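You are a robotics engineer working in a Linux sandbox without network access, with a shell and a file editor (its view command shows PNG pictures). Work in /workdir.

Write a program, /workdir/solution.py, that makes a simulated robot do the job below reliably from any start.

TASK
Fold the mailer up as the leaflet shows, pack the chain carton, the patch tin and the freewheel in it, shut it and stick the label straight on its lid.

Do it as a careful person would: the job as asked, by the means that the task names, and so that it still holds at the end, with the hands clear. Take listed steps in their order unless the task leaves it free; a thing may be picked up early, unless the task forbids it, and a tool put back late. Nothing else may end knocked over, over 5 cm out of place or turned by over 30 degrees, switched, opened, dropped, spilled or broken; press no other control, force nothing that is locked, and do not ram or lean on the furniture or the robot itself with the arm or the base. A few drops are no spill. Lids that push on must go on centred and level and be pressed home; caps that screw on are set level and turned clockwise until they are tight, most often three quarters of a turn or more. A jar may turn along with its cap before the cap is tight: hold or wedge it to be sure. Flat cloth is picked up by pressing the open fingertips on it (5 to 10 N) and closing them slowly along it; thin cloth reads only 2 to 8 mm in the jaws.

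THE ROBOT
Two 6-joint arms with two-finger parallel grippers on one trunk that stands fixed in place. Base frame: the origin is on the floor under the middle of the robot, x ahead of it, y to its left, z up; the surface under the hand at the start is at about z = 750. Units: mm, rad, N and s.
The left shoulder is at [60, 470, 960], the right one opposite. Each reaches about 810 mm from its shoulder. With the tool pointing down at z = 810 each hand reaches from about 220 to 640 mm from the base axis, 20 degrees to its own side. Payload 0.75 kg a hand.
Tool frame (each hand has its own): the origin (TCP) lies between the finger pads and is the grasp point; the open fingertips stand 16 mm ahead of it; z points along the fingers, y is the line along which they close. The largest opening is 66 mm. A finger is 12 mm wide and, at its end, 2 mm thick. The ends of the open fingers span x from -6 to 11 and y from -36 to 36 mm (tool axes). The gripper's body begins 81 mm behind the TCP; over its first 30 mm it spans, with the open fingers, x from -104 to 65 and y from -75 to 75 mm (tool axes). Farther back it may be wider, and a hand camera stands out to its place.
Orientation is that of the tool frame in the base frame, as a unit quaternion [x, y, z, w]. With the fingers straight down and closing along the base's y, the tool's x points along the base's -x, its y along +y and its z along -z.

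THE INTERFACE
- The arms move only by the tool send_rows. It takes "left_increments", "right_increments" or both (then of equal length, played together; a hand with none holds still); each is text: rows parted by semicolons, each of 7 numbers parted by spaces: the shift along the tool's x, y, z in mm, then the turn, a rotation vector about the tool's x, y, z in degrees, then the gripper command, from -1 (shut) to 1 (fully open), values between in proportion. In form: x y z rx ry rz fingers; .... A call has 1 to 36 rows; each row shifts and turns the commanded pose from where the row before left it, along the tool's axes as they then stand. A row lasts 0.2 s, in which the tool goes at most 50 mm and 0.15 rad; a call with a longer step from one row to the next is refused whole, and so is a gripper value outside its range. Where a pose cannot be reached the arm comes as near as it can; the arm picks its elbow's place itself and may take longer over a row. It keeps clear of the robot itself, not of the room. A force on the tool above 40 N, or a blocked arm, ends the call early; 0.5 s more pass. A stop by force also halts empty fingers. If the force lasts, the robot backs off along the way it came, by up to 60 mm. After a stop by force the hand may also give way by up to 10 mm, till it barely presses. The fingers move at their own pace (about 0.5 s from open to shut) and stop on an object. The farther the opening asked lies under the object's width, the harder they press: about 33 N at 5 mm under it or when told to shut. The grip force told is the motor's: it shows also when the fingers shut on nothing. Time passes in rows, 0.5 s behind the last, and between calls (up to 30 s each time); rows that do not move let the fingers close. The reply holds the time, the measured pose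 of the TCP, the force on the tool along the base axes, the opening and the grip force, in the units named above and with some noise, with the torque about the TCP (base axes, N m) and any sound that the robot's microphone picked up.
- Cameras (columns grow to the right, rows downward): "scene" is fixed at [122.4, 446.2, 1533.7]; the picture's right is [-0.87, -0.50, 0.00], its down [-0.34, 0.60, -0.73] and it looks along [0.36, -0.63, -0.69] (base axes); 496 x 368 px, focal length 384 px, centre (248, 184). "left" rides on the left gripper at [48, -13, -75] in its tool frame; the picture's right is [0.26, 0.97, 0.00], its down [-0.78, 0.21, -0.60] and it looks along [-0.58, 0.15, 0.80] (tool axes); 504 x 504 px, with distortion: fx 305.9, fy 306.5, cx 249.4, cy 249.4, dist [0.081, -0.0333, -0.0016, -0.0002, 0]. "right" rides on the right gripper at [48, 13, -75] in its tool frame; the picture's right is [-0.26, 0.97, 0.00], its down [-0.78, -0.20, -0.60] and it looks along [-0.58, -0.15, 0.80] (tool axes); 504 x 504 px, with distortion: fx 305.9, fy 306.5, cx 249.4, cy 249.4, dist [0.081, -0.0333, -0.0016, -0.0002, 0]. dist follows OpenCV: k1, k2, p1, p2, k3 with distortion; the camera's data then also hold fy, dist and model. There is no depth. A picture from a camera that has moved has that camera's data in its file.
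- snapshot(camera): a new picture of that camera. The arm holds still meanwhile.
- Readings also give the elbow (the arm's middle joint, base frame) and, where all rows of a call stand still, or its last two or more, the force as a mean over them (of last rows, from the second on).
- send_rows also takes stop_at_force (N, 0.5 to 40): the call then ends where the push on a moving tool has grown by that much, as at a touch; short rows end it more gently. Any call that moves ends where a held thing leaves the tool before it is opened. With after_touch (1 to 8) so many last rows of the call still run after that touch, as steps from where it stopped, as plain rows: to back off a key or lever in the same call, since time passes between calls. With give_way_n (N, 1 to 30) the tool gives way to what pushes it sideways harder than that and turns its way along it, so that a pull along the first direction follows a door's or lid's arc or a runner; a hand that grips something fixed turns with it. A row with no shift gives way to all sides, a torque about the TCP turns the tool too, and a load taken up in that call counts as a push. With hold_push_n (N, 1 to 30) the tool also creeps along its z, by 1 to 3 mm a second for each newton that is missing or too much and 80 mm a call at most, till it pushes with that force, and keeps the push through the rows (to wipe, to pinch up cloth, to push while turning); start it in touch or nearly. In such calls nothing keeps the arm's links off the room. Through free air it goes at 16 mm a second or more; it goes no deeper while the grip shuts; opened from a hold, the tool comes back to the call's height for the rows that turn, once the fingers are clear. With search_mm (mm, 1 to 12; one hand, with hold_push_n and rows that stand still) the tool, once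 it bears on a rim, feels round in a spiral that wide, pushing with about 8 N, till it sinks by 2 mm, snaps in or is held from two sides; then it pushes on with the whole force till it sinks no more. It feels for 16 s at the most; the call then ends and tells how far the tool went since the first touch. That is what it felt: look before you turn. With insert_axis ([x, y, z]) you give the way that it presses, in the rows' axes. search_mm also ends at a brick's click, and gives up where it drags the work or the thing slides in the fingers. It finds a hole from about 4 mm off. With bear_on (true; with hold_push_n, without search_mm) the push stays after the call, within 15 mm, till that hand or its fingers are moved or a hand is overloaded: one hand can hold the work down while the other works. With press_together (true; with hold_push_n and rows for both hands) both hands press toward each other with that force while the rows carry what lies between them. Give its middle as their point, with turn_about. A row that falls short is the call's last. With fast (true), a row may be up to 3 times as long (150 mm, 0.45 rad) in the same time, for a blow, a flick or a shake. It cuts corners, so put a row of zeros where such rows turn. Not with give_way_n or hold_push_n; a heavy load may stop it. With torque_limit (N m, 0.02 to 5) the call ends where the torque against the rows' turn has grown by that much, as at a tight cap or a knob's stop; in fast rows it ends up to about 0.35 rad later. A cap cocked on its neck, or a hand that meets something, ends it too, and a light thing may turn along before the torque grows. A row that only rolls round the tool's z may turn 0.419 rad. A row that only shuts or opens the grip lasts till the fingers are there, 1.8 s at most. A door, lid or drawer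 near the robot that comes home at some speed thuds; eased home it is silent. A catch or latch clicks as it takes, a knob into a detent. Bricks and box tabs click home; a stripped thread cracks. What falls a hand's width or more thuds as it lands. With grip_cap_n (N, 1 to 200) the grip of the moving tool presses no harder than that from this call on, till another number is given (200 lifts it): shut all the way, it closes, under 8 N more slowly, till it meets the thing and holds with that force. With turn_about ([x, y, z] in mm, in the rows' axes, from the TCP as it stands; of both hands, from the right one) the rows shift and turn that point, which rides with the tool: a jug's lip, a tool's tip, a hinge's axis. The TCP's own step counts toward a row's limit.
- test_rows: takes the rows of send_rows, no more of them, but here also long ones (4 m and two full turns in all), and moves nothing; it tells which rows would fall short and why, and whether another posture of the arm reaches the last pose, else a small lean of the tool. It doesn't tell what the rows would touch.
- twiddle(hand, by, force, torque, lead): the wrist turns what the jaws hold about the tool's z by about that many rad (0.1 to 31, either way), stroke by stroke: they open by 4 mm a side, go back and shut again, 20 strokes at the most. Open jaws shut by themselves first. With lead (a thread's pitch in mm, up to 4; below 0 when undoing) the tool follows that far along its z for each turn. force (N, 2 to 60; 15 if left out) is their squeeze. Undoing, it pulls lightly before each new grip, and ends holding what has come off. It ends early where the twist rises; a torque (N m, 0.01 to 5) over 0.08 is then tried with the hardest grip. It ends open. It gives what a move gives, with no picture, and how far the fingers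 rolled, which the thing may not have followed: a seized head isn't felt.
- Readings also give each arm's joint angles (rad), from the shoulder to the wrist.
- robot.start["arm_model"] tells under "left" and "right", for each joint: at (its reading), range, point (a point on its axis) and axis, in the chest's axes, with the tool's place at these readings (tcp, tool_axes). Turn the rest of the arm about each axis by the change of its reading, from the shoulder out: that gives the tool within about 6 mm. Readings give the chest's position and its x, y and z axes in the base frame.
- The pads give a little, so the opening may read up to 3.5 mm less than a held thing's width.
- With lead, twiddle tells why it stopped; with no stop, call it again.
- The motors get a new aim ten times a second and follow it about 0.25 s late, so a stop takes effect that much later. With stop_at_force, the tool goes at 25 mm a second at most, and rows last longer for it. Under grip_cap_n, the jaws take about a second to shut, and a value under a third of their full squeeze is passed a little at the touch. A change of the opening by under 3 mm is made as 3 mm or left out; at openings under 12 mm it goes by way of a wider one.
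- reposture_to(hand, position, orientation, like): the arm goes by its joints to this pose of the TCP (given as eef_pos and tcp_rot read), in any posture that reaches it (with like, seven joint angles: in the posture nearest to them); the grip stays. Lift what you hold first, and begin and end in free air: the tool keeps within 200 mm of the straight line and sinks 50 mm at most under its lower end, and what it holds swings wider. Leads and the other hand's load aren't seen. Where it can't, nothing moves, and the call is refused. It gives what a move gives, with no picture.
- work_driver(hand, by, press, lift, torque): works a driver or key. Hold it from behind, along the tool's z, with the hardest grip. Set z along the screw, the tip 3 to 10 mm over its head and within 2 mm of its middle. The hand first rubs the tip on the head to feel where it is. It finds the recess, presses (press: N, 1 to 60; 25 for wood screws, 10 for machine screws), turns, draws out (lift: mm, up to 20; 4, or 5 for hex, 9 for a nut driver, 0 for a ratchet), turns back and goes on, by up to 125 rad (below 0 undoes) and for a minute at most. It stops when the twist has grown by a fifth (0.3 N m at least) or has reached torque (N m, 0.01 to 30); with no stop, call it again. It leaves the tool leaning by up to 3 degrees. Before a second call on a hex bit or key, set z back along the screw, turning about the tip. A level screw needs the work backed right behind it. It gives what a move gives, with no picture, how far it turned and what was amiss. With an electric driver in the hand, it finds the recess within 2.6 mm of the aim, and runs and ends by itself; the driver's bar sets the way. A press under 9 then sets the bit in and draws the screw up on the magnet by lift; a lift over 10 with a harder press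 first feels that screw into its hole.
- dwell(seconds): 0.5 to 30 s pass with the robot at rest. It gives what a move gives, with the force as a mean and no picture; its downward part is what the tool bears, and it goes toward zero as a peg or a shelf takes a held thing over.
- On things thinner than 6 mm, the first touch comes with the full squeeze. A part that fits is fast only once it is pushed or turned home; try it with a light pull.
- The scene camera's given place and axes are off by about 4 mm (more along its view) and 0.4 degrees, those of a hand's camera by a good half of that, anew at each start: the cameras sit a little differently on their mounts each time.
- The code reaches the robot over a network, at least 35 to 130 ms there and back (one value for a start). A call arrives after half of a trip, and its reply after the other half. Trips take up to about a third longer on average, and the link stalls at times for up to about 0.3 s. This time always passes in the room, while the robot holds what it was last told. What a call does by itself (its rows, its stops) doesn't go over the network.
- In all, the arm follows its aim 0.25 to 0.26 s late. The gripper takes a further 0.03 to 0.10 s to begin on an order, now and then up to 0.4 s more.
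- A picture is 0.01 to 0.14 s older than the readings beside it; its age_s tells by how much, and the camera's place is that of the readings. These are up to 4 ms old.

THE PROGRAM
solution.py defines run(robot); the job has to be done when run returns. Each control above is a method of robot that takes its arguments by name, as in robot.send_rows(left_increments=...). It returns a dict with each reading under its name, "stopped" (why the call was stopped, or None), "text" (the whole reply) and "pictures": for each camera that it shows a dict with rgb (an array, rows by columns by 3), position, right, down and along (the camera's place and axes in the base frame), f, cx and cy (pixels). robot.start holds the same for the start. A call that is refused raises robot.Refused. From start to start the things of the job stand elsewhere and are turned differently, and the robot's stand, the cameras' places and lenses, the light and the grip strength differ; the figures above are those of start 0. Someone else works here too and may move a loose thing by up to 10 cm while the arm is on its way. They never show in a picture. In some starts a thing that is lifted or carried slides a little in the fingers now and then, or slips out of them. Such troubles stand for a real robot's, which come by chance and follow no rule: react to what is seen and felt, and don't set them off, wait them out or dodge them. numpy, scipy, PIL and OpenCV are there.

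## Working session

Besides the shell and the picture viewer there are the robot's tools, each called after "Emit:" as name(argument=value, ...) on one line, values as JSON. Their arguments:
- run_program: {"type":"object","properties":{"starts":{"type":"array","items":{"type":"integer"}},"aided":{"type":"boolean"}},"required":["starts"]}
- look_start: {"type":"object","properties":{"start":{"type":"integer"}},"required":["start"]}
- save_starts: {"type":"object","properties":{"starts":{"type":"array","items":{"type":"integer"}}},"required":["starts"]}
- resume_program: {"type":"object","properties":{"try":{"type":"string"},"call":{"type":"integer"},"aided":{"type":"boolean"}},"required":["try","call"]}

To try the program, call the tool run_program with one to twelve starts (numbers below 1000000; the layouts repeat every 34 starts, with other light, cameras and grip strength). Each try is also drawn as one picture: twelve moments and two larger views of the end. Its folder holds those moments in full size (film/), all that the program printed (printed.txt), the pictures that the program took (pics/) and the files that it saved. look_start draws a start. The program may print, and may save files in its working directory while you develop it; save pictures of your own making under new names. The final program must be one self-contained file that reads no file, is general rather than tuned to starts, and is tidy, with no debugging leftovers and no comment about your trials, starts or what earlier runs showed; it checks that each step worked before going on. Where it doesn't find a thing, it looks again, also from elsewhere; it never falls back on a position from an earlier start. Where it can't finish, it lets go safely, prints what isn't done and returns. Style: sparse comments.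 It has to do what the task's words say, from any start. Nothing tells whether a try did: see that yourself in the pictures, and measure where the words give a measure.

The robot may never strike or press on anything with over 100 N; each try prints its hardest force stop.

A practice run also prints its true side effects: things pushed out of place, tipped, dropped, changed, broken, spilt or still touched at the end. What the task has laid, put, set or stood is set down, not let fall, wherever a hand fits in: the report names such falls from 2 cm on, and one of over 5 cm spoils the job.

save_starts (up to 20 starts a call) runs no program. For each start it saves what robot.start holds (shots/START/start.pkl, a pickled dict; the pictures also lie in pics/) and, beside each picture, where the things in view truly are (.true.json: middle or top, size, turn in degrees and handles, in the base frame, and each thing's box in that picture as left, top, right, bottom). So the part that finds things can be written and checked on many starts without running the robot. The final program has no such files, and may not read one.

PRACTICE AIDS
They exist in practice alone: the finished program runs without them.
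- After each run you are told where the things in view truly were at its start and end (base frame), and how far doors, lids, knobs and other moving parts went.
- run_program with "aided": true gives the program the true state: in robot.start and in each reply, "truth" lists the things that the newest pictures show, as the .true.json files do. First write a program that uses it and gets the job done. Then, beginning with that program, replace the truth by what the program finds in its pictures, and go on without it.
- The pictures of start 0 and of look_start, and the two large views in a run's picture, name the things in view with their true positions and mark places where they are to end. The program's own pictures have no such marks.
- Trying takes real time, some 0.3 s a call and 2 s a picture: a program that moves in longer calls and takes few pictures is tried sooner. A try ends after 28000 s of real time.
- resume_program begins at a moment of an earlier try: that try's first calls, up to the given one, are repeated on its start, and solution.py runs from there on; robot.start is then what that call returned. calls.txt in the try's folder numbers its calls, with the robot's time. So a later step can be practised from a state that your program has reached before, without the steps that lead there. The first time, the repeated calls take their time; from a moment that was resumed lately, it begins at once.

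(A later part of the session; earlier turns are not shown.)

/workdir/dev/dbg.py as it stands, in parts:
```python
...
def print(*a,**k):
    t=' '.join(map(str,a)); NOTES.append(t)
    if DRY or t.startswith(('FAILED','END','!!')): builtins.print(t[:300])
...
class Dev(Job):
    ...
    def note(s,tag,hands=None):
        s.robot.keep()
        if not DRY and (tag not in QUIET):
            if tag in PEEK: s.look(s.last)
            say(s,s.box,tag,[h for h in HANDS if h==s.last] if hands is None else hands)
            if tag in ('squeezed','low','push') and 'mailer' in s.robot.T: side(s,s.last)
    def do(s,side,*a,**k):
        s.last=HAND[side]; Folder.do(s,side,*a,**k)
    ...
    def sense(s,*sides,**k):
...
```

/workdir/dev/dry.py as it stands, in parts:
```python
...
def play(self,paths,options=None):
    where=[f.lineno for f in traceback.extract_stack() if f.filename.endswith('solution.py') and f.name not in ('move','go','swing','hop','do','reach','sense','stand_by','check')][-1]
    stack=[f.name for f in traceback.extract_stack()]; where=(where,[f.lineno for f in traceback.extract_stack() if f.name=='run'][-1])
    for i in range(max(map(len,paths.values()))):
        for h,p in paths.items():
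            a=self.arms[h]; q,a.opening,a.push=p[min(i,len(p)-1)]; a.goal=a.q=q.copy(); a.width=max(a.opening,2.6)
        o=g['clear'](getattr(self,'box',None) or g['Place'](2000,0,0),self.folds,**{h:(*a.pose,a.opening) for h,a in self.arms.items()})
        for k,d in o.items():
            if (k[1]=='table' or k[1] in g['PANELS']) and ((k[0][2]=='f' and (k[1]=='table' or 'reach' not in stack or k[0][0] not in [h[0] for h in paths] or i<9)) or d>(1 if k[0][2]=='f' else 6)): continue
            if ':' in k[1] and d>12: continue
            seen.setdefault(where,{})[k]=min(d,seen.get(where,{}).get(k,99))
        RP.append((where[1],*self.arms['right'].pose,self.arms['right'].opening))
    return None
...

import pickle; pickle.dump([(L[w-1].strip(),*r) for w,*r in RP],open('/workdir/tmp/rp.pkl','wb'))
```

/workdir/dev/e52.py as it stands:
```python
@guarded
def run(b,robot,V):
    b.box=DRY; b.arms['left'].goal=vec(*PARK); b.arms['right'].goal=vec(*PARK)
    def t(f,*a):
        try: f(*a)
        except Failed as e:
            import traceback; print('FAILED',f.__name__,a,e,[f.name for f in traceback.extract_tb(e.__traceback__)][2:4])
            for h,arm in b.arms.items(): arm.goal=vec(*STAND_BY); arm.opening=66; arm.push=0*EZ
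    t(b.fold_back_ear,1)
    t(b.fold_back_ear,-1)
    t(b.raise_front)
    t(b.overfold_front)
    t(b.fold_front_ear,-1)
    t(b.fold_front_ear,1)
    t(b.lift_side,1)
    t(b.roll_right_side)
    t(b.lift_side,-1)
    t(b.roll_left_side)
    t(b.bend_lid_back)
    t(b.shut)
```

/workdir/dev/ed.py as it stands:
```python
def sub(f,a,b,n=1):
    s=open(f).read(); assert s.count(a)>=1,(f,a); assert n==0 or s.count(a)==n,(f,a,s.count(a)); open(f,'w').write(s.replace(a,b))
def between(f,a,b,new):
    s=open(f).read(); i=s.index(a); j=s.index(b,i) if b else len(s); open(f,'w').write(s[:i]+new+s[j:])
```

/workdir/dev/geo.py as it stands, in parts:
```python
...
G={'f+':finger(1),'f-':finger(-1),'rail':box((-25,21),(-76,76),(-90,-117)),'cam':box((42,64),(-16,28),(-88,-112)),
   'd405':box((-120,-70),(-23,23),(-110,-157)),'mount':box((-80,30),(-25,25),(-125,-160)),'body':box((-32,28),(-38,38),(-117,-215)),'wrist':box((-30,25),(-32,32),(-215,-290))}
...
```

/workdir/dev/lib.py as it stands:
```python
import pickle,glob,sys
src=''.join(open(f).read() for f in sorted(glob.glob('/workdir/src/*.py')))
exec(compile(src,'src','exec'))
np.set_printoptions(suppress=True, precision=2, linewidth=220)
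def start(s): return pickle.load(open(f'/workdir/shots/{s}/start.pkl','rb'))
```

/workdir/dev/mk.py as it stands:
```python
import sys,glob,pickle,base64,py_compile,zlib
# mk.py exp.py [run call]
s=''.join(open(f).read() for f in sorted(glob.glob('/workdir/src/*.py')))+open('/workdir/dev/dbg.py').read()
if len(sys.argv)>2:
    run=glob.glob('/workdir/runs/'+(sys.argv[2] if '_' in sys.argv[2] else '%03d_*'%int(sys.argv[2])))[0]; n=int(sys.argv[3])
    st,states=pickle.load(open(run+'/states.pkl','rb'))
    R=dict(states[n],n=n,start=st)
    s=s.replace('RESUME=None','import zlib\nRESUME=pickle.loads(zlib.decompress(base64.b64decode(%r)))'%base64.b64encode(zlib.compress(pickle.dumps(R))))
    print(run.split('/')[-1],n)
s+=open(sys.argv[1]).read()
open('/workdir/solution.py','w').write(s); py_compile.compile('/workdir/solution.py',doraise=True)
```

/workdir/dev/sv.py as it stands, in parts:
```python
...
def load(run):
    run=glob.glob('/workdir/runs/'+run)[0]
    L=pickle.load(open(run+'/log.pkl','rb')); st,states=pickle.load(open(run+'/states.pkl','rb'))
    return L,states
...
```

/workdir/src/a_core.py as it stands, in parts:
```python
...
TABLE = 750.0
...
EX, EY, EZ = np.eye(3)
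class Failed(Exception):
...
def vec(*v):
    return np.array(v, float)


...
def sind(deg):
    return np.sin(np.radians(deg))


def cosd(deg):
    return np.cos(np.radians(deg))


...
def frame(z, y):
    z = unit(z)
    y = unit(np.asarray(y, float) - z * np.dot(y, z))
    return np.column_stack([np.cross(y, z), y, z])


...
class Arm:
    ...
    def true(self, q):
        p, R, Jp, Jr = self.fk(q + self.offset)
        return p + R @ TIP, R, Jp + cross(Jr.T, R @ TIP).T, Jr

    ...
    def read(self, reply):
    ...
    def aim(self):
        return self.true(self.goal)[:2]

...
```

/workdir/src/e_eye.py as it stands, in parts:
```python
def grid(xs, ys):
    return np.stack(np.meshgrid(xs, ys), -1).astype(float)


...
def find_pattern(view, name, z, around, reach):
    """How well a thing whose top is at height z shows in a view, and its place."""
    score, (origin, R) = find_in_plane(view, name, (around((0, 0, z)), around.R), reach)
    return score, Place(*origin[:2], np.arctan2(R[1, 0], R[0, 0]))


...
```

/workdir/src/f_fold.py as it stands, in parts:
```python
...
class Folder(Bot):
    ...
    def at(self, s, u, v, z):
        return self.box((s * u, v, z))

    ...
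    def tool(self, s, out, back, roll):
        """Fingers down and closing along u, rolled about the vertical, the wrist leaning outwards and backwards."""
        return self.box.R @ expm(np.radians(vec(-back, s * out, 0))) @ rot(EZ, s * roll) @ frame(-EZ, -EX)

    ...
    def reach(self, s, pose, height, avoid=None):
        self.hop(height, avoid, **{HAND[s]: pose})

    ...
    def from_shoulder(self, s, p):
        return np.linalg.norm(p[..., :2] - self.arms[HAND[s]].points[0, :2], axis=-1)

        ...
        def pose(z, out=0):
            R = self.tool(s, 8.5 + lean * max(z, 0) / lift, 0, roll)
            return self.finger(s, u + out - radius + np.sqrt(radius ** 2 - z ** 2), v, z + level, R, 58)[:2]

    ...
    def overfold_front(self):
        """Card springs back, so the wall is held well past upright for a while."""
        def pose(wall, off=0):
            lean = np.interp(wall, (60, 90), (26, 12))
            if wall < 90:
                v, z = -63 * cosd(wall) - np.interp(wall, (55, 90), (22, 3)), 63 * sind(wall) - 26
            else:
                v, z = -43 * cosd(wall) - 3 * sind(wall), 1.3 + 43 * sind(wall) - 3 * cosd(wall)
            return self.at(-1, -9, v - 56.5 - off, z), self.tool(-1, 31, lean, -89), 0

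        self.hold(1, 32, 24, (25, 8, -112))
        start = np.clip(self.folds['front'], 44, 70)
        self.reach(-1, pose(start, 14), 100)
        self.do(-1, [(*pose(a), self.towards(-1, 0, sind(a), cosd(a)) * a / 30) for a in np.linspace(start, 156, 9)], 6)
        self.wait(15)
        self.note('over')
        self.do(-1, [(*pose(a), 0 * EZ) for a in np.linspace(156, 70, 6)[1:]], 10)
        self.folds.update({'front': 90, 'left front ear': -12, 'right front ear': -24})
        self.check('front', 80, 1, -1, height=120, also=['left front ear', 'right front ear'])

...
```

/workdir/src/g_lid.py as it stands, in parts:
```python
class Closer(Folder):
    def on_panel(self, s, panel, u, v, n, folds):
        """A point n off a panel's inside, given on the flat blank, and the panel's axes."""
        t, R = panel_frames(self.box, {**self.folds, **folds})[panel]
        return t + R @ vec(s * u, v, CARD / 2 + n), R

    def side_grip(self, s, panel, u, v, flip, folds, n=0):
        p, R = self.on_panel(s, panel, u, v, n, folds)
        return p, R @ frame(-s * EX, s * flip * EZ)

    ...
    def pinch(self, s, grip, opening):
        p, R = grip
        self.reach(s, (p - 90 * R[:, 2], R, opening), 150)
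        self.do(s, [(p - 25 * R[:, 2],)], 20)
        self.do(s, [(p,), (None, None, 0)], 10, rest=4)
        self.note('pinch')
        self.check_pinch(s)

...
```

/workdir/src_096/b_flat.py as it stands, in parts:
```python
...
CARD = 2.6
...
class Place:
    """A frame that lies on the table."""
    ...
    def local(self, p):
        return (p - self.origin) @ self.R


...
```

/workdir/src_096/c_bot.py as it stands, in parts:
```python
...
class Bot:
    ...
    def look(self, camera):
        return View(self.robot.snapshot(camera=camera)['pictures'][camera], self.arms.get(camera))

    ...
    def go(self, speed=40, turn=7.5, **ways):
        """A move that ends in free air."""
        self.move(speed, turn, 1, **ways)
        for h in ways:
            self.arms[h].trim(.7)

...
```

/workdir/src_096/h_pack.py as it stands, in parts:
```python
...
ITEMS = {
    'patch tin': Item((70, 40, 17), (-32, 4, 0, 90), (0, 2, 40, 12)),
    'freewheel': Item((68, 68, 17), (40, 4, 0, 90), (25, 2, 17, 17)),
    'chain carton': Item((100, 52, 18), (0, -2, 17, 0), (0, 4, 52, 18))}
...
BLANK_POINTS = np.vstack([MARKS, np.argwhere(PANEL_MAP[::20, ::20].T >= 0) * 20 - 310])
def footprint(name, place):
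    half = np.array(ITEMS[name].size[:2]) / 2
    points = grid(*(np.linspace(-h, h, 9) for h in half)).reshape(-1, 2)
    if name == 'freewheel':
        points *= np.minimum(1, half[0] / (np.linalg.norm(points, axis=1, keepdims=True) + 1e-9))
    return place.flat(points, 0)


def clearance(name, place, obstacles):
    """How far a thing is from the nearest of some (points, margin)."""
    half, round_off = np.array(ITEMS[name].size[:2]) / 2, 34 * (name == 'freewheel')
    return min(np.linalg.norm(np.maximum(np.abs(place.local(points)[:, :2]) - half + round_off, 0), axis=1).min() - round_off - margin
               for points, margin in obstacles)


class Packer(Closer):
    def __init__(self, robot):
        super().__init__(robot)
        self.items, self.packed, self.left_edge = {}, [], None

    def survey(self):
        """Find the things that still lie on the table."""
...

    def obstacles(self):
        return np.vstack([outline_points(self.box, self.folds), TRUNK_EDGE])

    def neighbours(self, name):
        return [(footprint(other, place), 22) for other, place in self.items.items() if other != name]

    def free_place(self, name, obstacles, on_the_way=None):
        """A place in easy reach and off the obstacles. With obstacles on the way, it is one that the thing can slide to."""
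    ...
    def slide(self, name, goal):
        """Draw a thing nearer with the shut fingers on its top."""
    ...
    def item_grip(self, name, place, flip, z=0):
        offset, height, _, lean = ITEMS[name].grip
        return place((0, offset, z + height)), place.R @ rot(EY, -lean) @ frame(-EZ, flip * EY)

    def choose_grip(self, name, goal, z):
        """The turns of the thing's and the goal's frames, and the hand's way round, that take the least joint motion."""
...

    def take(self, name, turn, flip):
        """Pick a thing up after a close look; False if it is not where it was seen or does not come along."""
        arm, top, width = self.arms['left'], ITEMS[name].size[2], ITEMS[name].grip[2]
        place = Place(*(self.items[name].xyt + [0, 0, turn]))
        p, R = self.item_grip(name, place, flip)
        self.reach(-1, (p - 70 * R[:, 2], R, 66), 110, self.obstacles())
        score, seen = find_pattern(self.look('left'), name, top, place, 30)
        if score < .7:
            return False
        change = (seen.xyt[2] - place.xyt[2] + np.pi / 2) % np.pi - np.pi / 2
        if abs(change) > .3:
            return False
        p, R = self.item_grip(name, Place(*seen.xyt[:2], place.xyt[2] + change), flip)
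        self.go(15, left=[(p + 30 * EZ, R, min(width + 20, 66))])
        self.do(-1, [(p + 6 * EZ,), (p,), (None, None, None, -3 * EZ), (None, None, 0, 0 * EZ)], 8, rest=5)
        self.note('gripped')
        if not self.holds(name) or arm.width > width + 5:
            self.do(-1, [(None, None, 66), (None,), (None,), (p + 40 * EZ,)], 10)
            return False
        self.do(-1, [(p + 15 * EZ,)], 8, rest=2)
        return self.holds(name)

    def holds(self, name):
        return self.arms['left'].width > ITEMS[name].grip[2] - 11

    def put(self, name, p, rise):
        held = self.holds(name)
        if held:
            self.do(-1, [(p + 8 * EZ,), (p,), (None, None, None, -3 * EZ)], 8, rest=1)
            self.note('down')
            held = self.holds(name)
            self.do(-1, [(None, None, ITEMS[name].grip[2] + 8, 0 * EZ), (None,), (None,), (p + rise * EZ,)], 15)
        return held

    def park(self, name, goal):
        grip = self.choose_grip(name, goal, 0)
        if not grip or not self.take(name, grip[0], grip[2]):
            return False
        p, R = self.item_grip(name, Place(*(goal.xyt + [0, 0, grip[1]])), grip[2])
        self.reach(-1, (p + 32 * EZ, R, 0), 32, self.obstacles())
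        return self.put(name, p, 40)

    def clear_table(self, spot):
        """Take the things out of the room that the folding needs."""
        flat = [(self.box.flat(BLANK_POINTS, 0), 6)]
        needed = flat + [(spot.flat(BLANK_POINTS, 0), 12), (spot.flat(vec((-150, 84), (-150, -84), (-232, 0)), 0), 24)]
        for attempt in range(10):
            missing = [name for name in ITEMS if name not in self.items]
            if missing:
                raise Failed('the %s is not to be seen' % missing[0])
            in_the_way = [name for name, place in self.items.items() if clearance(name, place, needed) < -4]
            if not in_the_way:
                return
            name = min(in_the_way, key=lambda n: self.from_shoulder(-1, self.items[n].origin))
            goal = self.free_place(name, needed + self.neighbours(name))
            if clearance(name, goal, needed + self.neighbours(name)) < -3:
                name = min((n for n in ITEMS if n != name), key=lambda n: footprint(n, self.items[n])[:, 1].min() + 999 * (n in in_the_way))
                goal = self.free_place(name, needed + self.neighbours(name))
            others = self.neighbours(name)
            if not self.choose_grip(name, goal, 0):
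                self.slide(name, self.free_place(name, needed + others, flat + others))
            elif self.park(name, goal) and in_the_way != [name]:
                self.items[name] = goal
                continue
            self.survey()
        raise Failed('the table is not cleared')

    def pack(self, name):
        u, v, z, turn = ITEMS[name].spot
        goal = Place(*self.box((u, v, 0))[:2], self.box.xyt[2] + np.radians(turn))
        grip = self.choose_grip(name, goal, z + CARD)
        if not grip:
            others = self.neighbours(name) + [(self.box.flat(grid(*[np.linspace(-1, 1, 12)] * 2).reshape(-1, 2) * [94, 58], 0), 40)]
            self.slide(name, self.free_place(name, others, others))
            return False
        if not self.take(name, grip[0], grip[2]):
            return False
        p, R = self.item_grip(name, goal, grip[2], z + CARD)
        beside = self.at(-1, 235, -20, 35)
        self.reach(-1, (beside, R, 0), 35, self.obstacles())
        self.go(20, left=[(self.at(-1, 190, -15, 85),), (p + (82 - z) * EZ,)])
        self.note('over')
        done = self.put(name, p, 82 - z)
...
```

```bash
cd /workdir && python - <<'E'
exec(open('dev/ed.py').read())
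f='src/f_fold.py'
sub(f,"            lean = np.interp(wall, (60, 90), (26, 12))\n","")
sub(f,"np.interp(wall, (55, 90), (22, 3))","np.interp(wall, (55, 90), (20, 3))")
sub(f,"self.tool(-1, 31, lean, -89), 0","self.tool(-1, *(np.interp(wall, (60, 90), x) for x in ((16, 31), (19, 12))), -89), 0")
sub(f,"pose(start, 14), 100)","pose(start, 16), 100)")
E
python dev/mk.py dev/e52.py; for a in "320 -25 -90" "335 -25 -97" "335 -25 -83" "365 -25 -97" "365 -25 -83"; do echo "== $a"; python dev/dry.py 19 $a | cut -c1-150; done
```

```text
== 320 -25 -90
DRY t(b.fold_back_ear,1) | self.reach(s, (p + 12 * EZ, self.t -> l:cam|r:rail 10
DRY t(b.fold_back_ear,-1) | self.reach(s, (p + 12 * EZ, self.t -> l:rail|r:cam 11
DRY t(b.raise_front) | self.do(-1, [(None, None, 50)], re -> l:f-|slab 1
DRY t(b.overfold_front) | self.do(-1, [(*pose(a), self.towar -> l:cam|r:rail 7
DRY t(b.overfold_front) | self.do(-1, [(*pose(a), 0 * EZ) fo -> l:cam|r:rail 8
DRY t(b.overfold_front) | self.check('front', 80, 1, -1, hei -> l:cam|r:rail 11
DRY t(b.roll_right_side) | self.reach(s, (p + 12 * EZ, self.t -> r:d405|slab 0
DRY t(b.roll_right_side) | self.do(s, [(p,), (None, None, Non -> r:d405|slab -3 r:rail|right inner 4
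DRY t(b.roll_right_side) | self.do(-1, [(*self.about_back(gri -> l:d405|slab -12 r:d405|slab -3 r:rail|right inner 4
DRY t(b.roll_right_side) | self.do(-1, [(self.about_back(grip -> l:d405|slab -3 r:d405|slab -3 r:rail|right inner 4
DRY t(b.roll_right_side) | self.do(1, [(None, None, None, 0 * -> r:d405|slab -3 l:cam|left wing -1 l:cam|lid -1
DRY t(b.roll_right_side) | self.check('back', 72, 1, also=['r -> l:cam|left wing -1 l:cam|lid -1
DRY t(b.roll_right_side) | self.do(-1, [firm], rest=2) -> l:cam|left wing 2 l:cam|lid 3
DRY t(b.roll_right_side) | self.reach(s, (self.at(s, 90, -30, -> l:cam|left wing -3 l:cam|lid -2
DRY t(b.roll_right_side) | self.do(-1, [(p - 50 * R[:, 2],),  -> l:cam|left wing 1 l:cam|lid 2
DRY t(b.shut) | self.do(s, [(*self.side_grip(s, 'l -> l:rail|left wing -1
== 335 -25 -97
DRY t(b.fold_back_ear,1) | self.reach(s, (p + 12 * EZ, self.t -> l:cam|r:rail 9
DRY t(b.fold_back_ear,-1) | self.reach(s, (p + 12 * EZ, self.t -> l:rail|r:cam 10
DRY t(b.overfold_front) | self.do(-1, [(*pose(a), self.towar -> l:cam|r:rail 7
DRY t(b.overfold_front) | self.do(-1, [(*pose(a), 0 * EZ) fo -> l:cam|r:rail 8
DRY t(b.overfold_front) | self.check('front', 80, 1, -1, hei -> l:cam|r:rail 11
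DRY t(b.roll_right_side) | self.do(s, [(p,), (None, None, Non -> r:d405|slab -6 r:rail|right inner 4
DRY t(b.roll_right_side) | self.reach(-1, (p - 25 * R[:, 2],  -> r:d405|slab 2 r:rail|right inner 4
DRY t(b.roll_right_side) | self.do(-1, [(*self.about_back(gri -> r:d405|slab 2 r:rail|right inner 4 l:rail|r:rail 11
DRY t(b.shut) | self.do(s, [(*self.side_grip(s, 'l -> l:rail|left wing -1
== 335 -25 -83
DRY t(b.fold_back_ear,1) | self.reach(s, (p + 12 * EZ, self.t -> l:cam|r:rail 10
DRY t(b.fold_back_ear,-1) | self.reach(s, (p + 12 * EZ, self.t -> l:rail|r:cam 11
DRY t(b.overfold_front) | self.do(-1, [(*pose(a), self.towar -> l:rail|slab -8 l:cam|r:rail 7
DRY t(b.overfold_front) | self.do(-1, [(*pose(a), 0 * EZ) fo -> l:cam|r:rail 8
DRY t(b.overfold_front) | self.check('front', 80, 1, -1, hei -> l:cam|r:rail 11
DRY t(b.roll_right_side) | self.do(s, [(p,), (None, None, Non -> r:rail|right inner 4
DRY t(b.roll_right_side) | self.do(-1, [(*self.about_back(gri -> l:d405|slab -1 r:rail|right inner 4 l:rail|r:rail 11
DRY t(b.roll_right_side) | self.do(-1, [(self.about_back(grip -> l:d405|slab -9 r:rail|right inner 4 l:rail|r:rail 11
DRY t(b.roll_right_side) | self.do(-1, [(*self.about_back(sel -> r:rail|right inner 4 l:rail|r:rail 11
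DRY t(b.shut) | self.do(s, [(*self.side_grip(s, 'l -> l:rail|left wing -1
== 365 -25 -97
FAILED fold_back_ear (1,) the left hand cannot reach [446. -35. 790.] [0.7 1.2 0.5 0.6 1.3 2.5] ['hold', 'reach']
FAILED shut () the left hand cannot reach [456. -24. 797.] [ 0.7  1.2  0.4  0.7  1.4 -1.2] ['tuck', 'back_stop']
DRY t(b.fold_back_ear,-1) | self.reach(s, (p + 12 * EZ, self.t -> l:rail|r:cam 10
DRY t(b.overfold_front) | self.do(-1, [(*pose(a), self.towar -> l:cam|r:rail 7
DRY t(b.overfold_front) | self.do(-1, [(*pose(a), 0 * EZ) fo -> l:cam|r:rail 8
DRY t(b.overfold_front) | self.check('front', 80, 1, -1, hei -> l:cam|r:rail 11
DRY t(b.roll_right_side) | self.do(s, [(p,), (None, None, Non -> r:rail|right inner 4
DRY t(b.roll_right_side) | self.do(-1, [(*self.about_back(gri -> r:rail|right inner 4 l:rail|r:rail 11
DRY t(b.shut) | self.do(s, [(*self.side_grip(s, 'l -> l:rail|left wing -1
== 365 -25 -83
DRY t(b.fold_back_ear,1) | self.reach(s, (p + 12 * EZ, self.t -> l:cam|r:rail 9
DRY t(b.fold_back_ear,-1) | self.reach(s, (p + 12 * EZ, self.t -> l:rail|r:cam 10
DRY t(b.overfold_front) | self.do(-1, [(*pose(a), self.towar -> l:cam|r:rail 7
DRY t(b.overfold_front) | self.do(-1, [(*pose(a), 0 * EZ) fo -> l:cam|r:rail 8
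DRY t(b.overfold_front) | self.check('front', 80, 1, -1, hei -> l:cam|r:rail 11
DRY t(b.roll_right_side) | self.do(s, [(p,), (None, None, Non -> r:rail|right inner 4
DRY t(b.roll_right_side) | self.do(-1, [(*self.about_back(gri -> r:rail|right inner 4 l:rail|r:rail 11
DRY t(b.shut) | self.do(s, [(*self.side_grip(s, 'l -> l:rail|left wing -1
```

```bash
cd /workdir && python - <<'E'
exec(open('dev/ed.py').read())
sub('dev/dry.py',"RP.append((where[1],","RP.append((where,")
sub('dev/dry.py',"pickle.dump([(L[w-1].strip(),*r)","pickle.dump([(L[w[1]-1].strip()[4:]+' '+L[w[0]-1].strip()[5:30],*r)")
E
python dev/dry.py 19 348 -25 >/dev/null; cat > tmp/t18.py <<'E'
exec(open('/workdir/dev/geo.py').read())
import json
RP=pickle.load(open('tmp/rp.pkl','rb'))
def surf(P):
    H=ConvexHull(P); w=np.array([(a,b,6-a-b) for a in range(7) for b in range(7-a)])/6
    return np.unique(np.round(np.vstack([w@P[s] for s in H.simplices])),axis=0)
S={n:surf(P) for n,P in G.items()}
pts={}
for tag,p,R,w in RP:
    X=np.vstack([(P+EY*w/2*{'f+':1,'f-':-1}.get(n,0))@R.T+p for n,P in S.items()]); X=X[(X[:,2]<860)&(X[:,1]<-230)]
    if len(X): pts.setdefault(tag,[]).append(X)
pts={k:np.vstack(v) for k,v in pts.items()}
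for k,X in pts.items():
    Y=X[X[:,2]<833]
    if len(Y) and Y[:,1].min()<-255: print(k,Y.min(0).round(),Y.max(0).round())
for s in range(34):
    T={}
    for f in glob.glob('shots/%d/pics/*.true.json'%s):
        d=json.load(open(f))
        for t in (d if isinstance(d,list) else d['things']): T[t['name']]=t
    if 'label' not in T: continue
    t=T['label']; pl=Place(*t['centre'][:2],np.radians(t['yaw']+90)); o=[]
    for k,X in pts.items():
        L=pl.local(X); d=np.linalg.norm(L-np.clip(L,(-43,-60,0),(101,60,75)),axis=1).min()
        if d<25: o.append('%s %d'%(k[:36],d))
    if o: print(s,t['centre'][:2],t['yaw']+90,o)
E
python tmp/t18.py
```

```text
fold_front_ear,-1) reach(s, (p + 12 * EZ, se [ 371. -272.  797.] [ 424. -230.  833.]
fold_front_ear,-1) do(s, [(p,), (None, None, [ 371. -276.  785.] [ 425. -230.  833.]
fold_front_ear,-1) reach(s, (*poses[0], 46), [ 371. -276.  785.] [ 425. -230.  833.]
fold_front_ear,-1) do(s, [(None, None, 0)],  [ 371. -276.  785.] [ 425. -230.  833.]
fold_front_ear,-1) do(s, poses[1:], 8) [ 371. -276.  785.] [ 425. -230.  833.]
fold_front_ear,-1) do(s, [self.on_ear(s, FRO [ 371. -276.  785.] [ 425. -230.  833.]
fold_front_ear,-1) check(name, 72, 1, -1, he [ 371. -276.  785.] [ 425. -230.  833.]
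lift_side,1) reach(s, tip(5, 139, 8.5) [ 306. -294.  762.] [ 363. -257.  833.]
lift_side,1) do(s, [(*pose(8, 8), 58,  [ 306. -317.  749.] [ 363. -257.  833.]
lift_side,1) do(s, [(*pose(-1), 0, 4 * [ 306. -314.  750.] [ 363. -230.  833.]
lift_side,1) do(s, [(None, None, None, [ 306. -309.  767.] [ 363. -230.  833.]
lift_side,1) do(s, [(*tip(15, 136, 10) [ 306. -349.  749.] [ 363. -230.  833.]
lift_side,1) do(s, way, 5) [ 306. -345.  749.] [ 363. -230.  833.]
roll_right_side) reach(s, way[0], 150) [ 313. -327.  789.] [ 357. -234.  833.]
roll_right_side) do(s, way[1:], 7) [ 316. -317.  793.] [ 357. -230.  833.]
shut) reach(s, (p - 90 * R[:, 2 [ 424. -344.  824.] [ 471. -291.  833.]
shut) do(s, [(p - 25 * R[:, 2], [ 424. -322.  824.] [ 441. -234.  832.]
shut) do(s, [(p,), (None, None, [ 424. -265.  824.] [ 441. -232.  832.]
shut) reach(s, (p - 60 * R[:, 2 [ 415. -313.  818.] [ 460. -289.  833.]
shut) do(s, [(p,)] + [self.behi [ 357. -306.  809.] [ 460. -230.  833.]
shut) do(s, [(None, None, openi [ 287. -417.  779.] [ 439. -231.  833.]
shut) do(s, [(p - 90 * R[:, 2], [ 287. -482.  779.] [ 439. -230.  833.]
shut) move(5, rest=1, left=[sel [ 324. -392.  813.] [ 411. -233.  833.]
shut) check('right wing', 68, 1 [ 287. -482.  779.] [ 439. -230.  833.]
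1 [508.0, -374.0] 10.0 ['shut) reach(s, (p - 90 * R[:, 2 2', 'shut) do(s, [(p - 25 * R[:, 2], 15', 'shut) reach(s, (p - 60 * R[:, 2 8', 'shut) do(s, [(p,)] + [self.behi 15', 'shut) do(s, [(p - 90 * R[:, 2], 21', "shut) check('right wing', 68, 1 21"]
3 [481.0, -437.0] -37.0 ['shut) reach(s, (p - 90 * R[:, 2 23', 'shut) do(s, [(p,)] + [self.behi 24', 'shut) do(s, [(p - 90 * R[:, 2], 15', "shut) check('right wing', 68, 1 16"]
5 [386.0, -462.0] -10.0 ['shut) do(s, [(p,)] + [self.behi 22', 'shut) do(s, [(None, None, openi 0', 'shut) do(s, [(p - 90 * R[:, 2], 0', 'shut) move(5, rest=1, left=[sel 3', "shut) check('right wing', 68, 1 0"]
6 [401.0, -515.0] -9.0 ['shut) do(s, [(p - 90 * R[:, 2], 0', "shut) check('right wing', 68, 1 0"]
7 [458.0, -502.0] -33.0 ['shut) do(s, [(p - 90 * R[:, 2], 21', "shut) check('right wing', 68, 1 21"]
8 [340.0, -441.0] -17.0 ['lift_side,1) do(s, [(*tip(15, 136, 1 23', 'shut) do(s, [(p,)] + [self.behi 22', 'shut) do(s, [(None, None, openi 0', 'shut) do(s, [(p - 90 * R[:, 2], 0', 'shut) move(5, rest=1, left=[sel 0', "shut) check('right wing', 68, 1 0"]
9 [492.0, -417.0] -34.0 ['shut) reach(s, (p - 90 * R[:, 2 15', 'shut) do(s, [(p,)] + [self.behi 24']
11 [430.0, -452.0] 29.0 ['shut) reach(s, (p - 90 * R[:, 2 16', 'shut) do(s, [(p,)] + [self.behi 22', 'shut) do(s, [(None, None, openi 0', 'shut) do(s, [(p - 90 * R[:, 2], 0', 'shut) move(5, rest=1, left=[sel 7', "shut) check('right wing', 68, 1 0"]
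14 [473.0, -450.0] 3.0 ['shut) do(s, [(p,)] + [self.behi 23', 'shut) move(5, rest=1, left=[sel 23']
17 [442.0, -330.0] -33.0 ['fold_back_ear,1) do(s, [(*pose(8, 8) 17', 'fold_back_ear,1) do(s, [(*pose(-1),  20', 'fold_back_ear,1) do(s, [(None, None, 23', 'fold_front_ear,-1) reach(s, (p + 12  8', 'fold_front_ear,-1) do(s, [(p,), (Non 4', 'fold_front_ear,-1) reach(s, (*poses[ 4', 'fold_front_ear,-1) do(s, [(None, Non 4', 'fold_front_ear,-1) do(s, poses[1:],  4', 'fold_front_ear,-1) do(s, [self.on_ea 4', 'fold_front_ear,-1) check(name, 72, 1 4', 'lift_side,1) do(s, [(*tip(15, 136, 1 18', 'lift_side,1) do(s, way, 5) 20', 'shut) reach(s, (p - 90 * R[:, 2 0', 'shut) do(s, [(p - 25 * R[:, 2], 0', 'shut) do(s, [(p,), (None, None, 0', 'shut) do(s, [self.on_flap(s, ** 8', 'shut) reach(s, (p - 60 * R[:, 2 0', 'shut) do(s, [(p,)] + [self.behi 0', 'shut) do(s, [(None, None, openi 0', 'shut) do(s, [(p - 90 * R[:, 2], 0', 'shut) move(5, rest=1, left=[sel 0', "shut) check('right wing', 68, 1 0"]
20 [453.0, -517.0] -36.0 ['shut) do(s, [(p - 90 * R[:, 2], 24', "shut) check('right wing', 68, 1 24"]
21 [374.0, -526.0] -29.0 ['shut) do(s, [(p - 90 * R[:, 2], 0', "shut) check('right wing', 68, 1 0"]
22 [428.0, -481.0] 18.0 ['shut) do(s, [(p,)] + [self.behi 23', 'shut) do(s, [(None, None, openi 11', 'shut) do(s, [(p - 90 * R[:, 2], 0', "shut) check('right wing', 68, 1 0"]
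24 [397.0, -486.0] 14.0 ['shut) do(s, [(p,)] + [self.behi 23', 'shut) do(s, [(None, None, openi 7', 'shut) do(s, [(p - 90 * R[:, 2], 0', "shut) check('right wing', 68, 1 0"]
25 [488.0, -413.0] 6.0 ['shut) reach(s, (p - 90 * R[:, 2 13', 'shut) do(s, [(p,)] + [self.behi 21']
26 [509.0, -356.0] -22.0 ['shut) reach(s, (p - 90 * R[:, 2 7', 'shut) reach(s, (p - 60 * R[:, 2 18', 'shut) do(s, [(p,)] + [self.behi 21']
27 [454.0, -467.0] 26.0 ['shut) do(s, [(p,)] + [self.behi 23', 'shut) do(s, [(None, None, openi 10', 'shut) do(s, [(p - 90 * R[:, 2], 0', "shut) check('right wing', 68, 1 0"]
28 [433.0, -515.0] 19.0 ['shut) do(s, [(p - 90 * R[:, 2], 0', "shut) check('right wing', 68, 1 0"]
30 [482.0, -358.0] 12.0 ['shut) reach(s, (p - 90 * R[:, 2 0', 'shut) do(s, [(p - 25 * R[:, 2], 0', 'shut) reach(s, (p - 60 * R[:, 2 0', 'shut) do(s, [(p,)] + [self.behi 0', 'shut) do(s, [(p - 90 * R[:, 2], 0', 'shut) move(5, rest=1, left=[sel 18', "shut) check('right wing', 68, 1 0"]
31 [443.0, -397.0] -4.0 ['shut) reach(s, (p - 90 * R[:, 2 0', 'shut) do(s, [(p - 25 * R[:, 2], 14', 'shut) reach(s, (p - 60 * R[:, 2 21', 'shut) do(s, [(p,)] + [self.behi 19', 'shut) do(s, [(None, None, openi 3', 'shut) do(s, [(p - 90 * R[:, 2], 0', 'shut) move(5, rest=1, left=[sel 1', "shut) check('right wing', 68, 1 0"]
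32 [387.0, -493.0] -10.0 ['shut) do(s, [(None, None, openi 10', 'shut) do(s, [(p - 90 * R[:, 2], 0', "shut) check('right wing', 68, 1 0"]
```

```bash
cd /workdir && python - <<'E'
exec(open('dev/ed.py').read())
f='src/g_lid.py'
between(f,'    def side_grip(','    def pinch(','''    def side_grip(self, s, panel, u, v, flip, folds, n=0):
        """Fingers from the side, closing across a panel. The right hand dips, so that it passes over the label feeder."""
        p, R = self.on_panel(s, panel, u, v, n, folds)
        dip = 18 * (s == 1)
        return p, R @ frame(-s * EX * cosd(dip) - EY * sind(dip), s * flip * EZ)

    def on_flap(self, s, **folds):
        return self.side_grip(s, 'flap', 66, 264, -1, folds)

''')
E
python dev/mk.py dev/e52.py; for a in "330 -25 -90" "358 -25 -95" "372 -25 -90" "348 -25 -90"; do echo "== $a"; python dev/dry.py 19 $a | grep "shut" | cut -c1-150; done; python tmp/t18.py | grep -v "^fold\|^lift\|^roll" | cut -c1-400
```

```text
== 330 -25 -90
DRY t(b.shut) | self.do(s, [(*self.side_grip(s, 'l -> l:rail|left wing -1
== 358 -25 -95
DRY t(b.shut) | self.do(s, [(*self.side_grip(s, 'l -> l:rail|left wing -1
== 372 -25 -90
DRY t(b.shut) | self.do(s, [(*self.side_grip(s, 'l -> l:rail|left wing -1
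== 348 -25 -90
DRY t(b.shut) | self.do(s, [(*self.side_grip(s, 'l -> l:rail|left wing -1
shut) do(s, [(p - 90 * R[:, 2], [ 335. -274.  824.] [ 379. -248.  833.]
8 [340.0, -441.0] -17.0 ['lift_side,1) do(s, [(*tip(15, 136, 1 23']
17 [442.0, -330.0] -33.0 ['fold_back_ear,1) do(s, [(*pose(8, 8) 17', 'fold_back_ear,1) do(s, [(*pose(-1),  20', 'fold_back_ear,1) do(s, [(None, None, 23', 'fold_front_ear,-1) reach(s, (p + 12  8', 'fold_front_ear,-1) do(s, [(p,), (Non 4', 'fold_front_ear,-1) reach(s, (*poses[ 4', 'fold_front_ear,-1) do(s, [(None, Non 4', 'fold_front_ear,-1) do(s, poses[1:],  4', 'fold_front_ear,-1) do(s, [self.on_
```

```bash
cd /workdir && python - <<'E'
exec(open('dev/ed.py').read())
f='src/h_pack.py'
sub(f,"self.items, self.packed, self.left_edge = {}, [], None","self.items, self.packed, self.carried, self.left_edge = {}, [], None, None")
between(f,'    def take(','    def clear_table(','''    def take(self, name, turn, flip):
        """Pick a thing up after a close look."""
        top, width = ITEMS[name].size[2], ITEMS[name].grip[2]
        place = Place(*(self.items[name].xyt + [0, 0, turn]))
        p, R = self.item_grip(name, place, flip)
        self.reach(-1, (p - 70 * R[:, 2], R, 66), 110, self.obstacles())
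        score, seen = find_pattern(self.look('left'), name, top, place, 30)
        change = (seen.xyt[2] - place.xyt[2] + np.pi / 2) % np.pi - np.pi / 2
        self.note('close %.2f %s' % (score, (seen.xyt - place.xyt) * [1, 1, 57.3]))
        if score < .7 or abs(change) > .3:
            raise Failed('the %s is no longer where it was' % name)
        p, R = self.item_grip(name, Place(*seen.xyt[:2], place.xyt[2] + change), flip)
        self.go(15, left=[(p + 30 * EZ, R, min(width + 20, 66))])
        self.do(-1, [(p + 6 * EZ,), (p,), (None, None, None, -3 * EZ), (None, None, 0, 0 * EZ)], 8, rest=5)
        self.note('gripped')
        if not self.holds(name) or self.arms['left'].width > width + 5:
            raise Failed('the %s is not in the fingers' % name)
        self.carried = name, p, R
        self.do(-1, [(p + 15 * EZ,)], 8, rest=2)
        self.check_grip(name)

    def holds(self, name):
        return self.arms['left'].width > ITEMS[name].grip[2] - 11

    def check_grip(self, name):
        if not self.holds(name):
            raise Failed('the %s has slipped out' % name)

    def put(self, name, p, rise, highest=99):
        """Lower a thing step by step till it rests, and let it go."""
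        arm = self.arms['left']
        for z in [*np.arange(arm.aim[0][2] - p[2] - 12, 4, -12), 0]:
            self.check_grip(name)
            self.do(-1, [(p + z * EZ,)], 8, rest=1)
            if arm.pose[0][2] - arm.aim[0][2] > 6:
                break
        if arm.pose[0][2] - p[2] > highest:
            raise Failed('the %s does not go in' % name)
        self.do(-1, [(p + z * EZ, None, None, -3 * EZ)], 8, rest=1)
        self.note('down %d' % z)
        self.check_grip(name)
        self.carried = None
        self.do(-1, [(None, None, ITEMS[name].grip[2] + 8, 0 * EZ), (None,), (None,), (p + max(rise, z + 20) * EZ,)], 15)

    def put_back(self):
        """Set what the left hand still carries down where it came from."""
        if self.carried and self.holds(self.carried[0]):
            name, p, R = self.carried
            if self.box.local(self.arms['left'].pose[0])[0] > -170:
                self.go(20, left=[(np.r_[self.arms['left'].pose[0][:2], TABLE + 95], None, 0, 0 * EZ), (self.at(-1, 190, -15, 90),)])
            self.reach(-1, (p + 40 * EZ, R, 0), 40, self.obstacles())
            self.put(name, p, 45)
        self.carried = None

    def park(self, name, goal):
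        grip = self.choose_grip(name, goal, 0)
        self.take(name, grip[0], grip[2])
        p, R = self.item_grip(name, Place(*(goal.xyt + [0, 0, grip[1]])), grip[2])
        self.reach(-1, (p + 42 * EZ, R, 0), 42, self.obstacles())
        self.put(name, p, 45)
        self.items[name] = goal

''')
between(f,'    def clear_table(',None,'''    def clear_table(self, spot):
        """Take the things out of the room that the folding needs."""
        flat = [(self.box.flat(BLANK_POINTS, 0), 6)]
        needed = flat + [(Place(*(self.box.xyt + spot.xyt) / 2).flat(BLANK_POINTS, 0), 6), (spot.flat(BLANK_POINTS, 0), 12),
                         (spot.flat(vec((-150, 84), (-150, -84), (-232, 0)), 0), 24)]
        for attempt in range(10):
            self.need(ITEMS)
            in_the_way = [name for name, place in self.items.items() if clearance(name, place, needed) < -4]
            if not in_the_way:
                return
            name = min(in_the_way, key=lambda n: self.from_shoulder(-1, self.items[n].origin))
            goal = self.free_place(name, needed + self.neighbours(name))
            if clearance(name, goal, needed + self.neighbours(name)) < -3:
                name = min((n for n in ITEMS if n != name), key=lambda n: footprint(n, self.items[n])[:, 1].min() + 999 * (n in in_the_way))
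                goal = self.free_place(name, needed + self.neighbours(name))
            if self.choose_grip(name, goal, 0):
                self.park(name, goal)
                if in_the_way != [name]:
                    continue
            else:
                others = self.neighbours(name)
                self.slide(name, self.free_place(name, needed + others, flat + others))
            self.survey()
        raise Failed('the table is not cleared')

    def berth(self, name):
        u, v, _, turn = ITEMS[name].spot
        return Place(*self.box((u, v, 0))[:2], self.box.xyt[2] + np.radians(turn))

    def pack(self, name):
        """Carry a thing low to the box, lift it over the wall and set it down inside."""
        z = ITEMS[name].spot[2] + CARD
        self.need([name])
        grip = self.choose_grip(name, self.berth(name), z)
        if not grip:
            others = self.neighbours(name) + [(self.box.flat(grid(*[np.linspace(-1, 1, 12)] * 2).reshape(-1, 2) * [94, 58], 0), 40)]
            self.slide(name, self.free_place(name, others, others))
            raise Failed('the %s had to be drawn nearer' % name)
        start, end, flip = grip
        self.take(name, start, flip)
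        self.reach(-1, (self.at(-1, 235, -20, 40), self.item_grip(name, Place(*(self.berth(name).xyt + [0, 0, end])), flip)[1], 0), 40, self.obstacles())
        self.check_grip(name)
        self.sense(1)
        p, R = self.item_grip(name, Place(*(self.berth(name).xyt + [0, 0, end])), flip, z)
        self.go(20, left=[(self.at(-1, 190, -15, 85), R), (p + (85 - z) * EZ,)])
        self.note('over')
        self.put(name, p, 85 - z, 42 - z)
        self.packed.append(name)
        del self.items[name]
        self.do(-1, [(self.at(-1, 190, -30, 100),)], 25)
        self.sense(1, -1)
''')
sub(f,'''    def obstacles(self):''','''    def need(self, names):
        if any(name not in self.items for name in names):
            self.survey()
        for name in names:
            if name not in self.items:
                raise Failed('the %s is not to be seen' % name)

    def obstacles(self):''')
E
sed -n '/def choose_grip/,/return min/p' src/h_pack.py | head -5; grep -n "gripped\|down\|over " runs/096_start4/notes.txt | cut -c1-120
```

```text
    def choose_grip(self, name, goal, z):
        """The turns of the thing's and the goal's frames, and the hand's way round, that take the least joint motion."""
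        arm, options = self.arms['left'], []
        turns = np.radians(np.arange(0, 360, 30 if name == 'freewheel' else 180))
        for flip in (1, -1):
4:30 gripped l [-153.   317.1    2.2] e[-1.5  0.5 -1.8] F[-4 -4  4] w52 [312 -130 751 y-68 t0]  
5:33 down l [-278.5  426.     2.9] e[-2.2 -0.9 -1.1] F[-5 -5  2] w52 [312 -130 751 y-68 t0]  
34:174 over l [ 13.1 -20.8  25.5] e[ 4.1 -2.4  4. ] F[-3 -8 10] w0 [375 -33 751 y-88 t0] FW150 LBE102 LFE-45 RBE102 RFE-
36:184 ear over l [-62.1 -40.1  32.4] e[-8.4  6.  -2.1] F[-1  3  1] w4 [377 -32 751 y-88 t0] FW84 LFE151 RBE102 RFE-21 
38:195 ear over r [ 59.1 -41.7  36.1] e[5.5 4.4 1.6] F[ 0  4 -4] w4 [379 -34 752 y-88 t0] FW84 LBE102 LFE90 RFE152 
93:306 gripped l [-275.2   87.2    1.8] e[-0.8  0.8 -0.2] F[-3 -3  5] w39 [376 -32 751 y-88 t0] FW89 LBE90 LFE90 LIW95 L
94:309 over l [-32.7   4.6  86.1] e[-0.7  0.6 -0.5] F[-13  -6  -2] w39 [376 -32 751 y-88 t0] BW89 FW89 LBE90 LFE90 LIW95
95:310 down l [-31.7   3.6   4.1] e[ 0.3 -0.4 -0.5] F[-4 -2  6] w39 [376 -32 751 y-88 t0] BW89 FW89 LBE90 LFE90 LIW95 LO
97:320 gripped l [-337.4 -111.1    3.3] e[-1.1  1.1  1.3] F[-2 -1 12] w18 [376 -34 751 y-88 t0] FW89 LBE90 LFE90 LIW95 L
98:323 over l [12.8  5.3 86. ] e[-2.2  1.3 -0.6] F[-17  -7  -2] w17 [376 -34 751 y-88 t0] BW89 FW89 LBE90 LFE90 LIW95 LO
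99:324 down l [16.2  5.4  9. ] e[1.2 1.4 4.4] F[ 3  1 10] w10 [376 -33 751 y-88 t0] BW89 FW89 LBE90 LFE90 LIW95 LOW90 LW
101:334 gripped l [-312.   239.     2.8] e[ 0.3 -1.4 -1.2] F[2 2 7] w52 [376 -33 751 y-88 t0] BW89 FW89 LBE90 LOW90 L-32
102:337 over l [-0.8 -1.7 86.1] e[-0.8  0.3 -2.5] F[-11  -8  -3] w52 [376 -33 751 y-88 t0] BW89 FW89 LBE90 LFE90 LIW95 L
103:338 down l [-0.3 -2.7 21.5] e[-0.3 -0.7 -2.1] F[-4 -2  6] w52 [376 -33 751 y-88 t0] BW89 FW89 LBE90 LFE90 LIW95 LOW9
```

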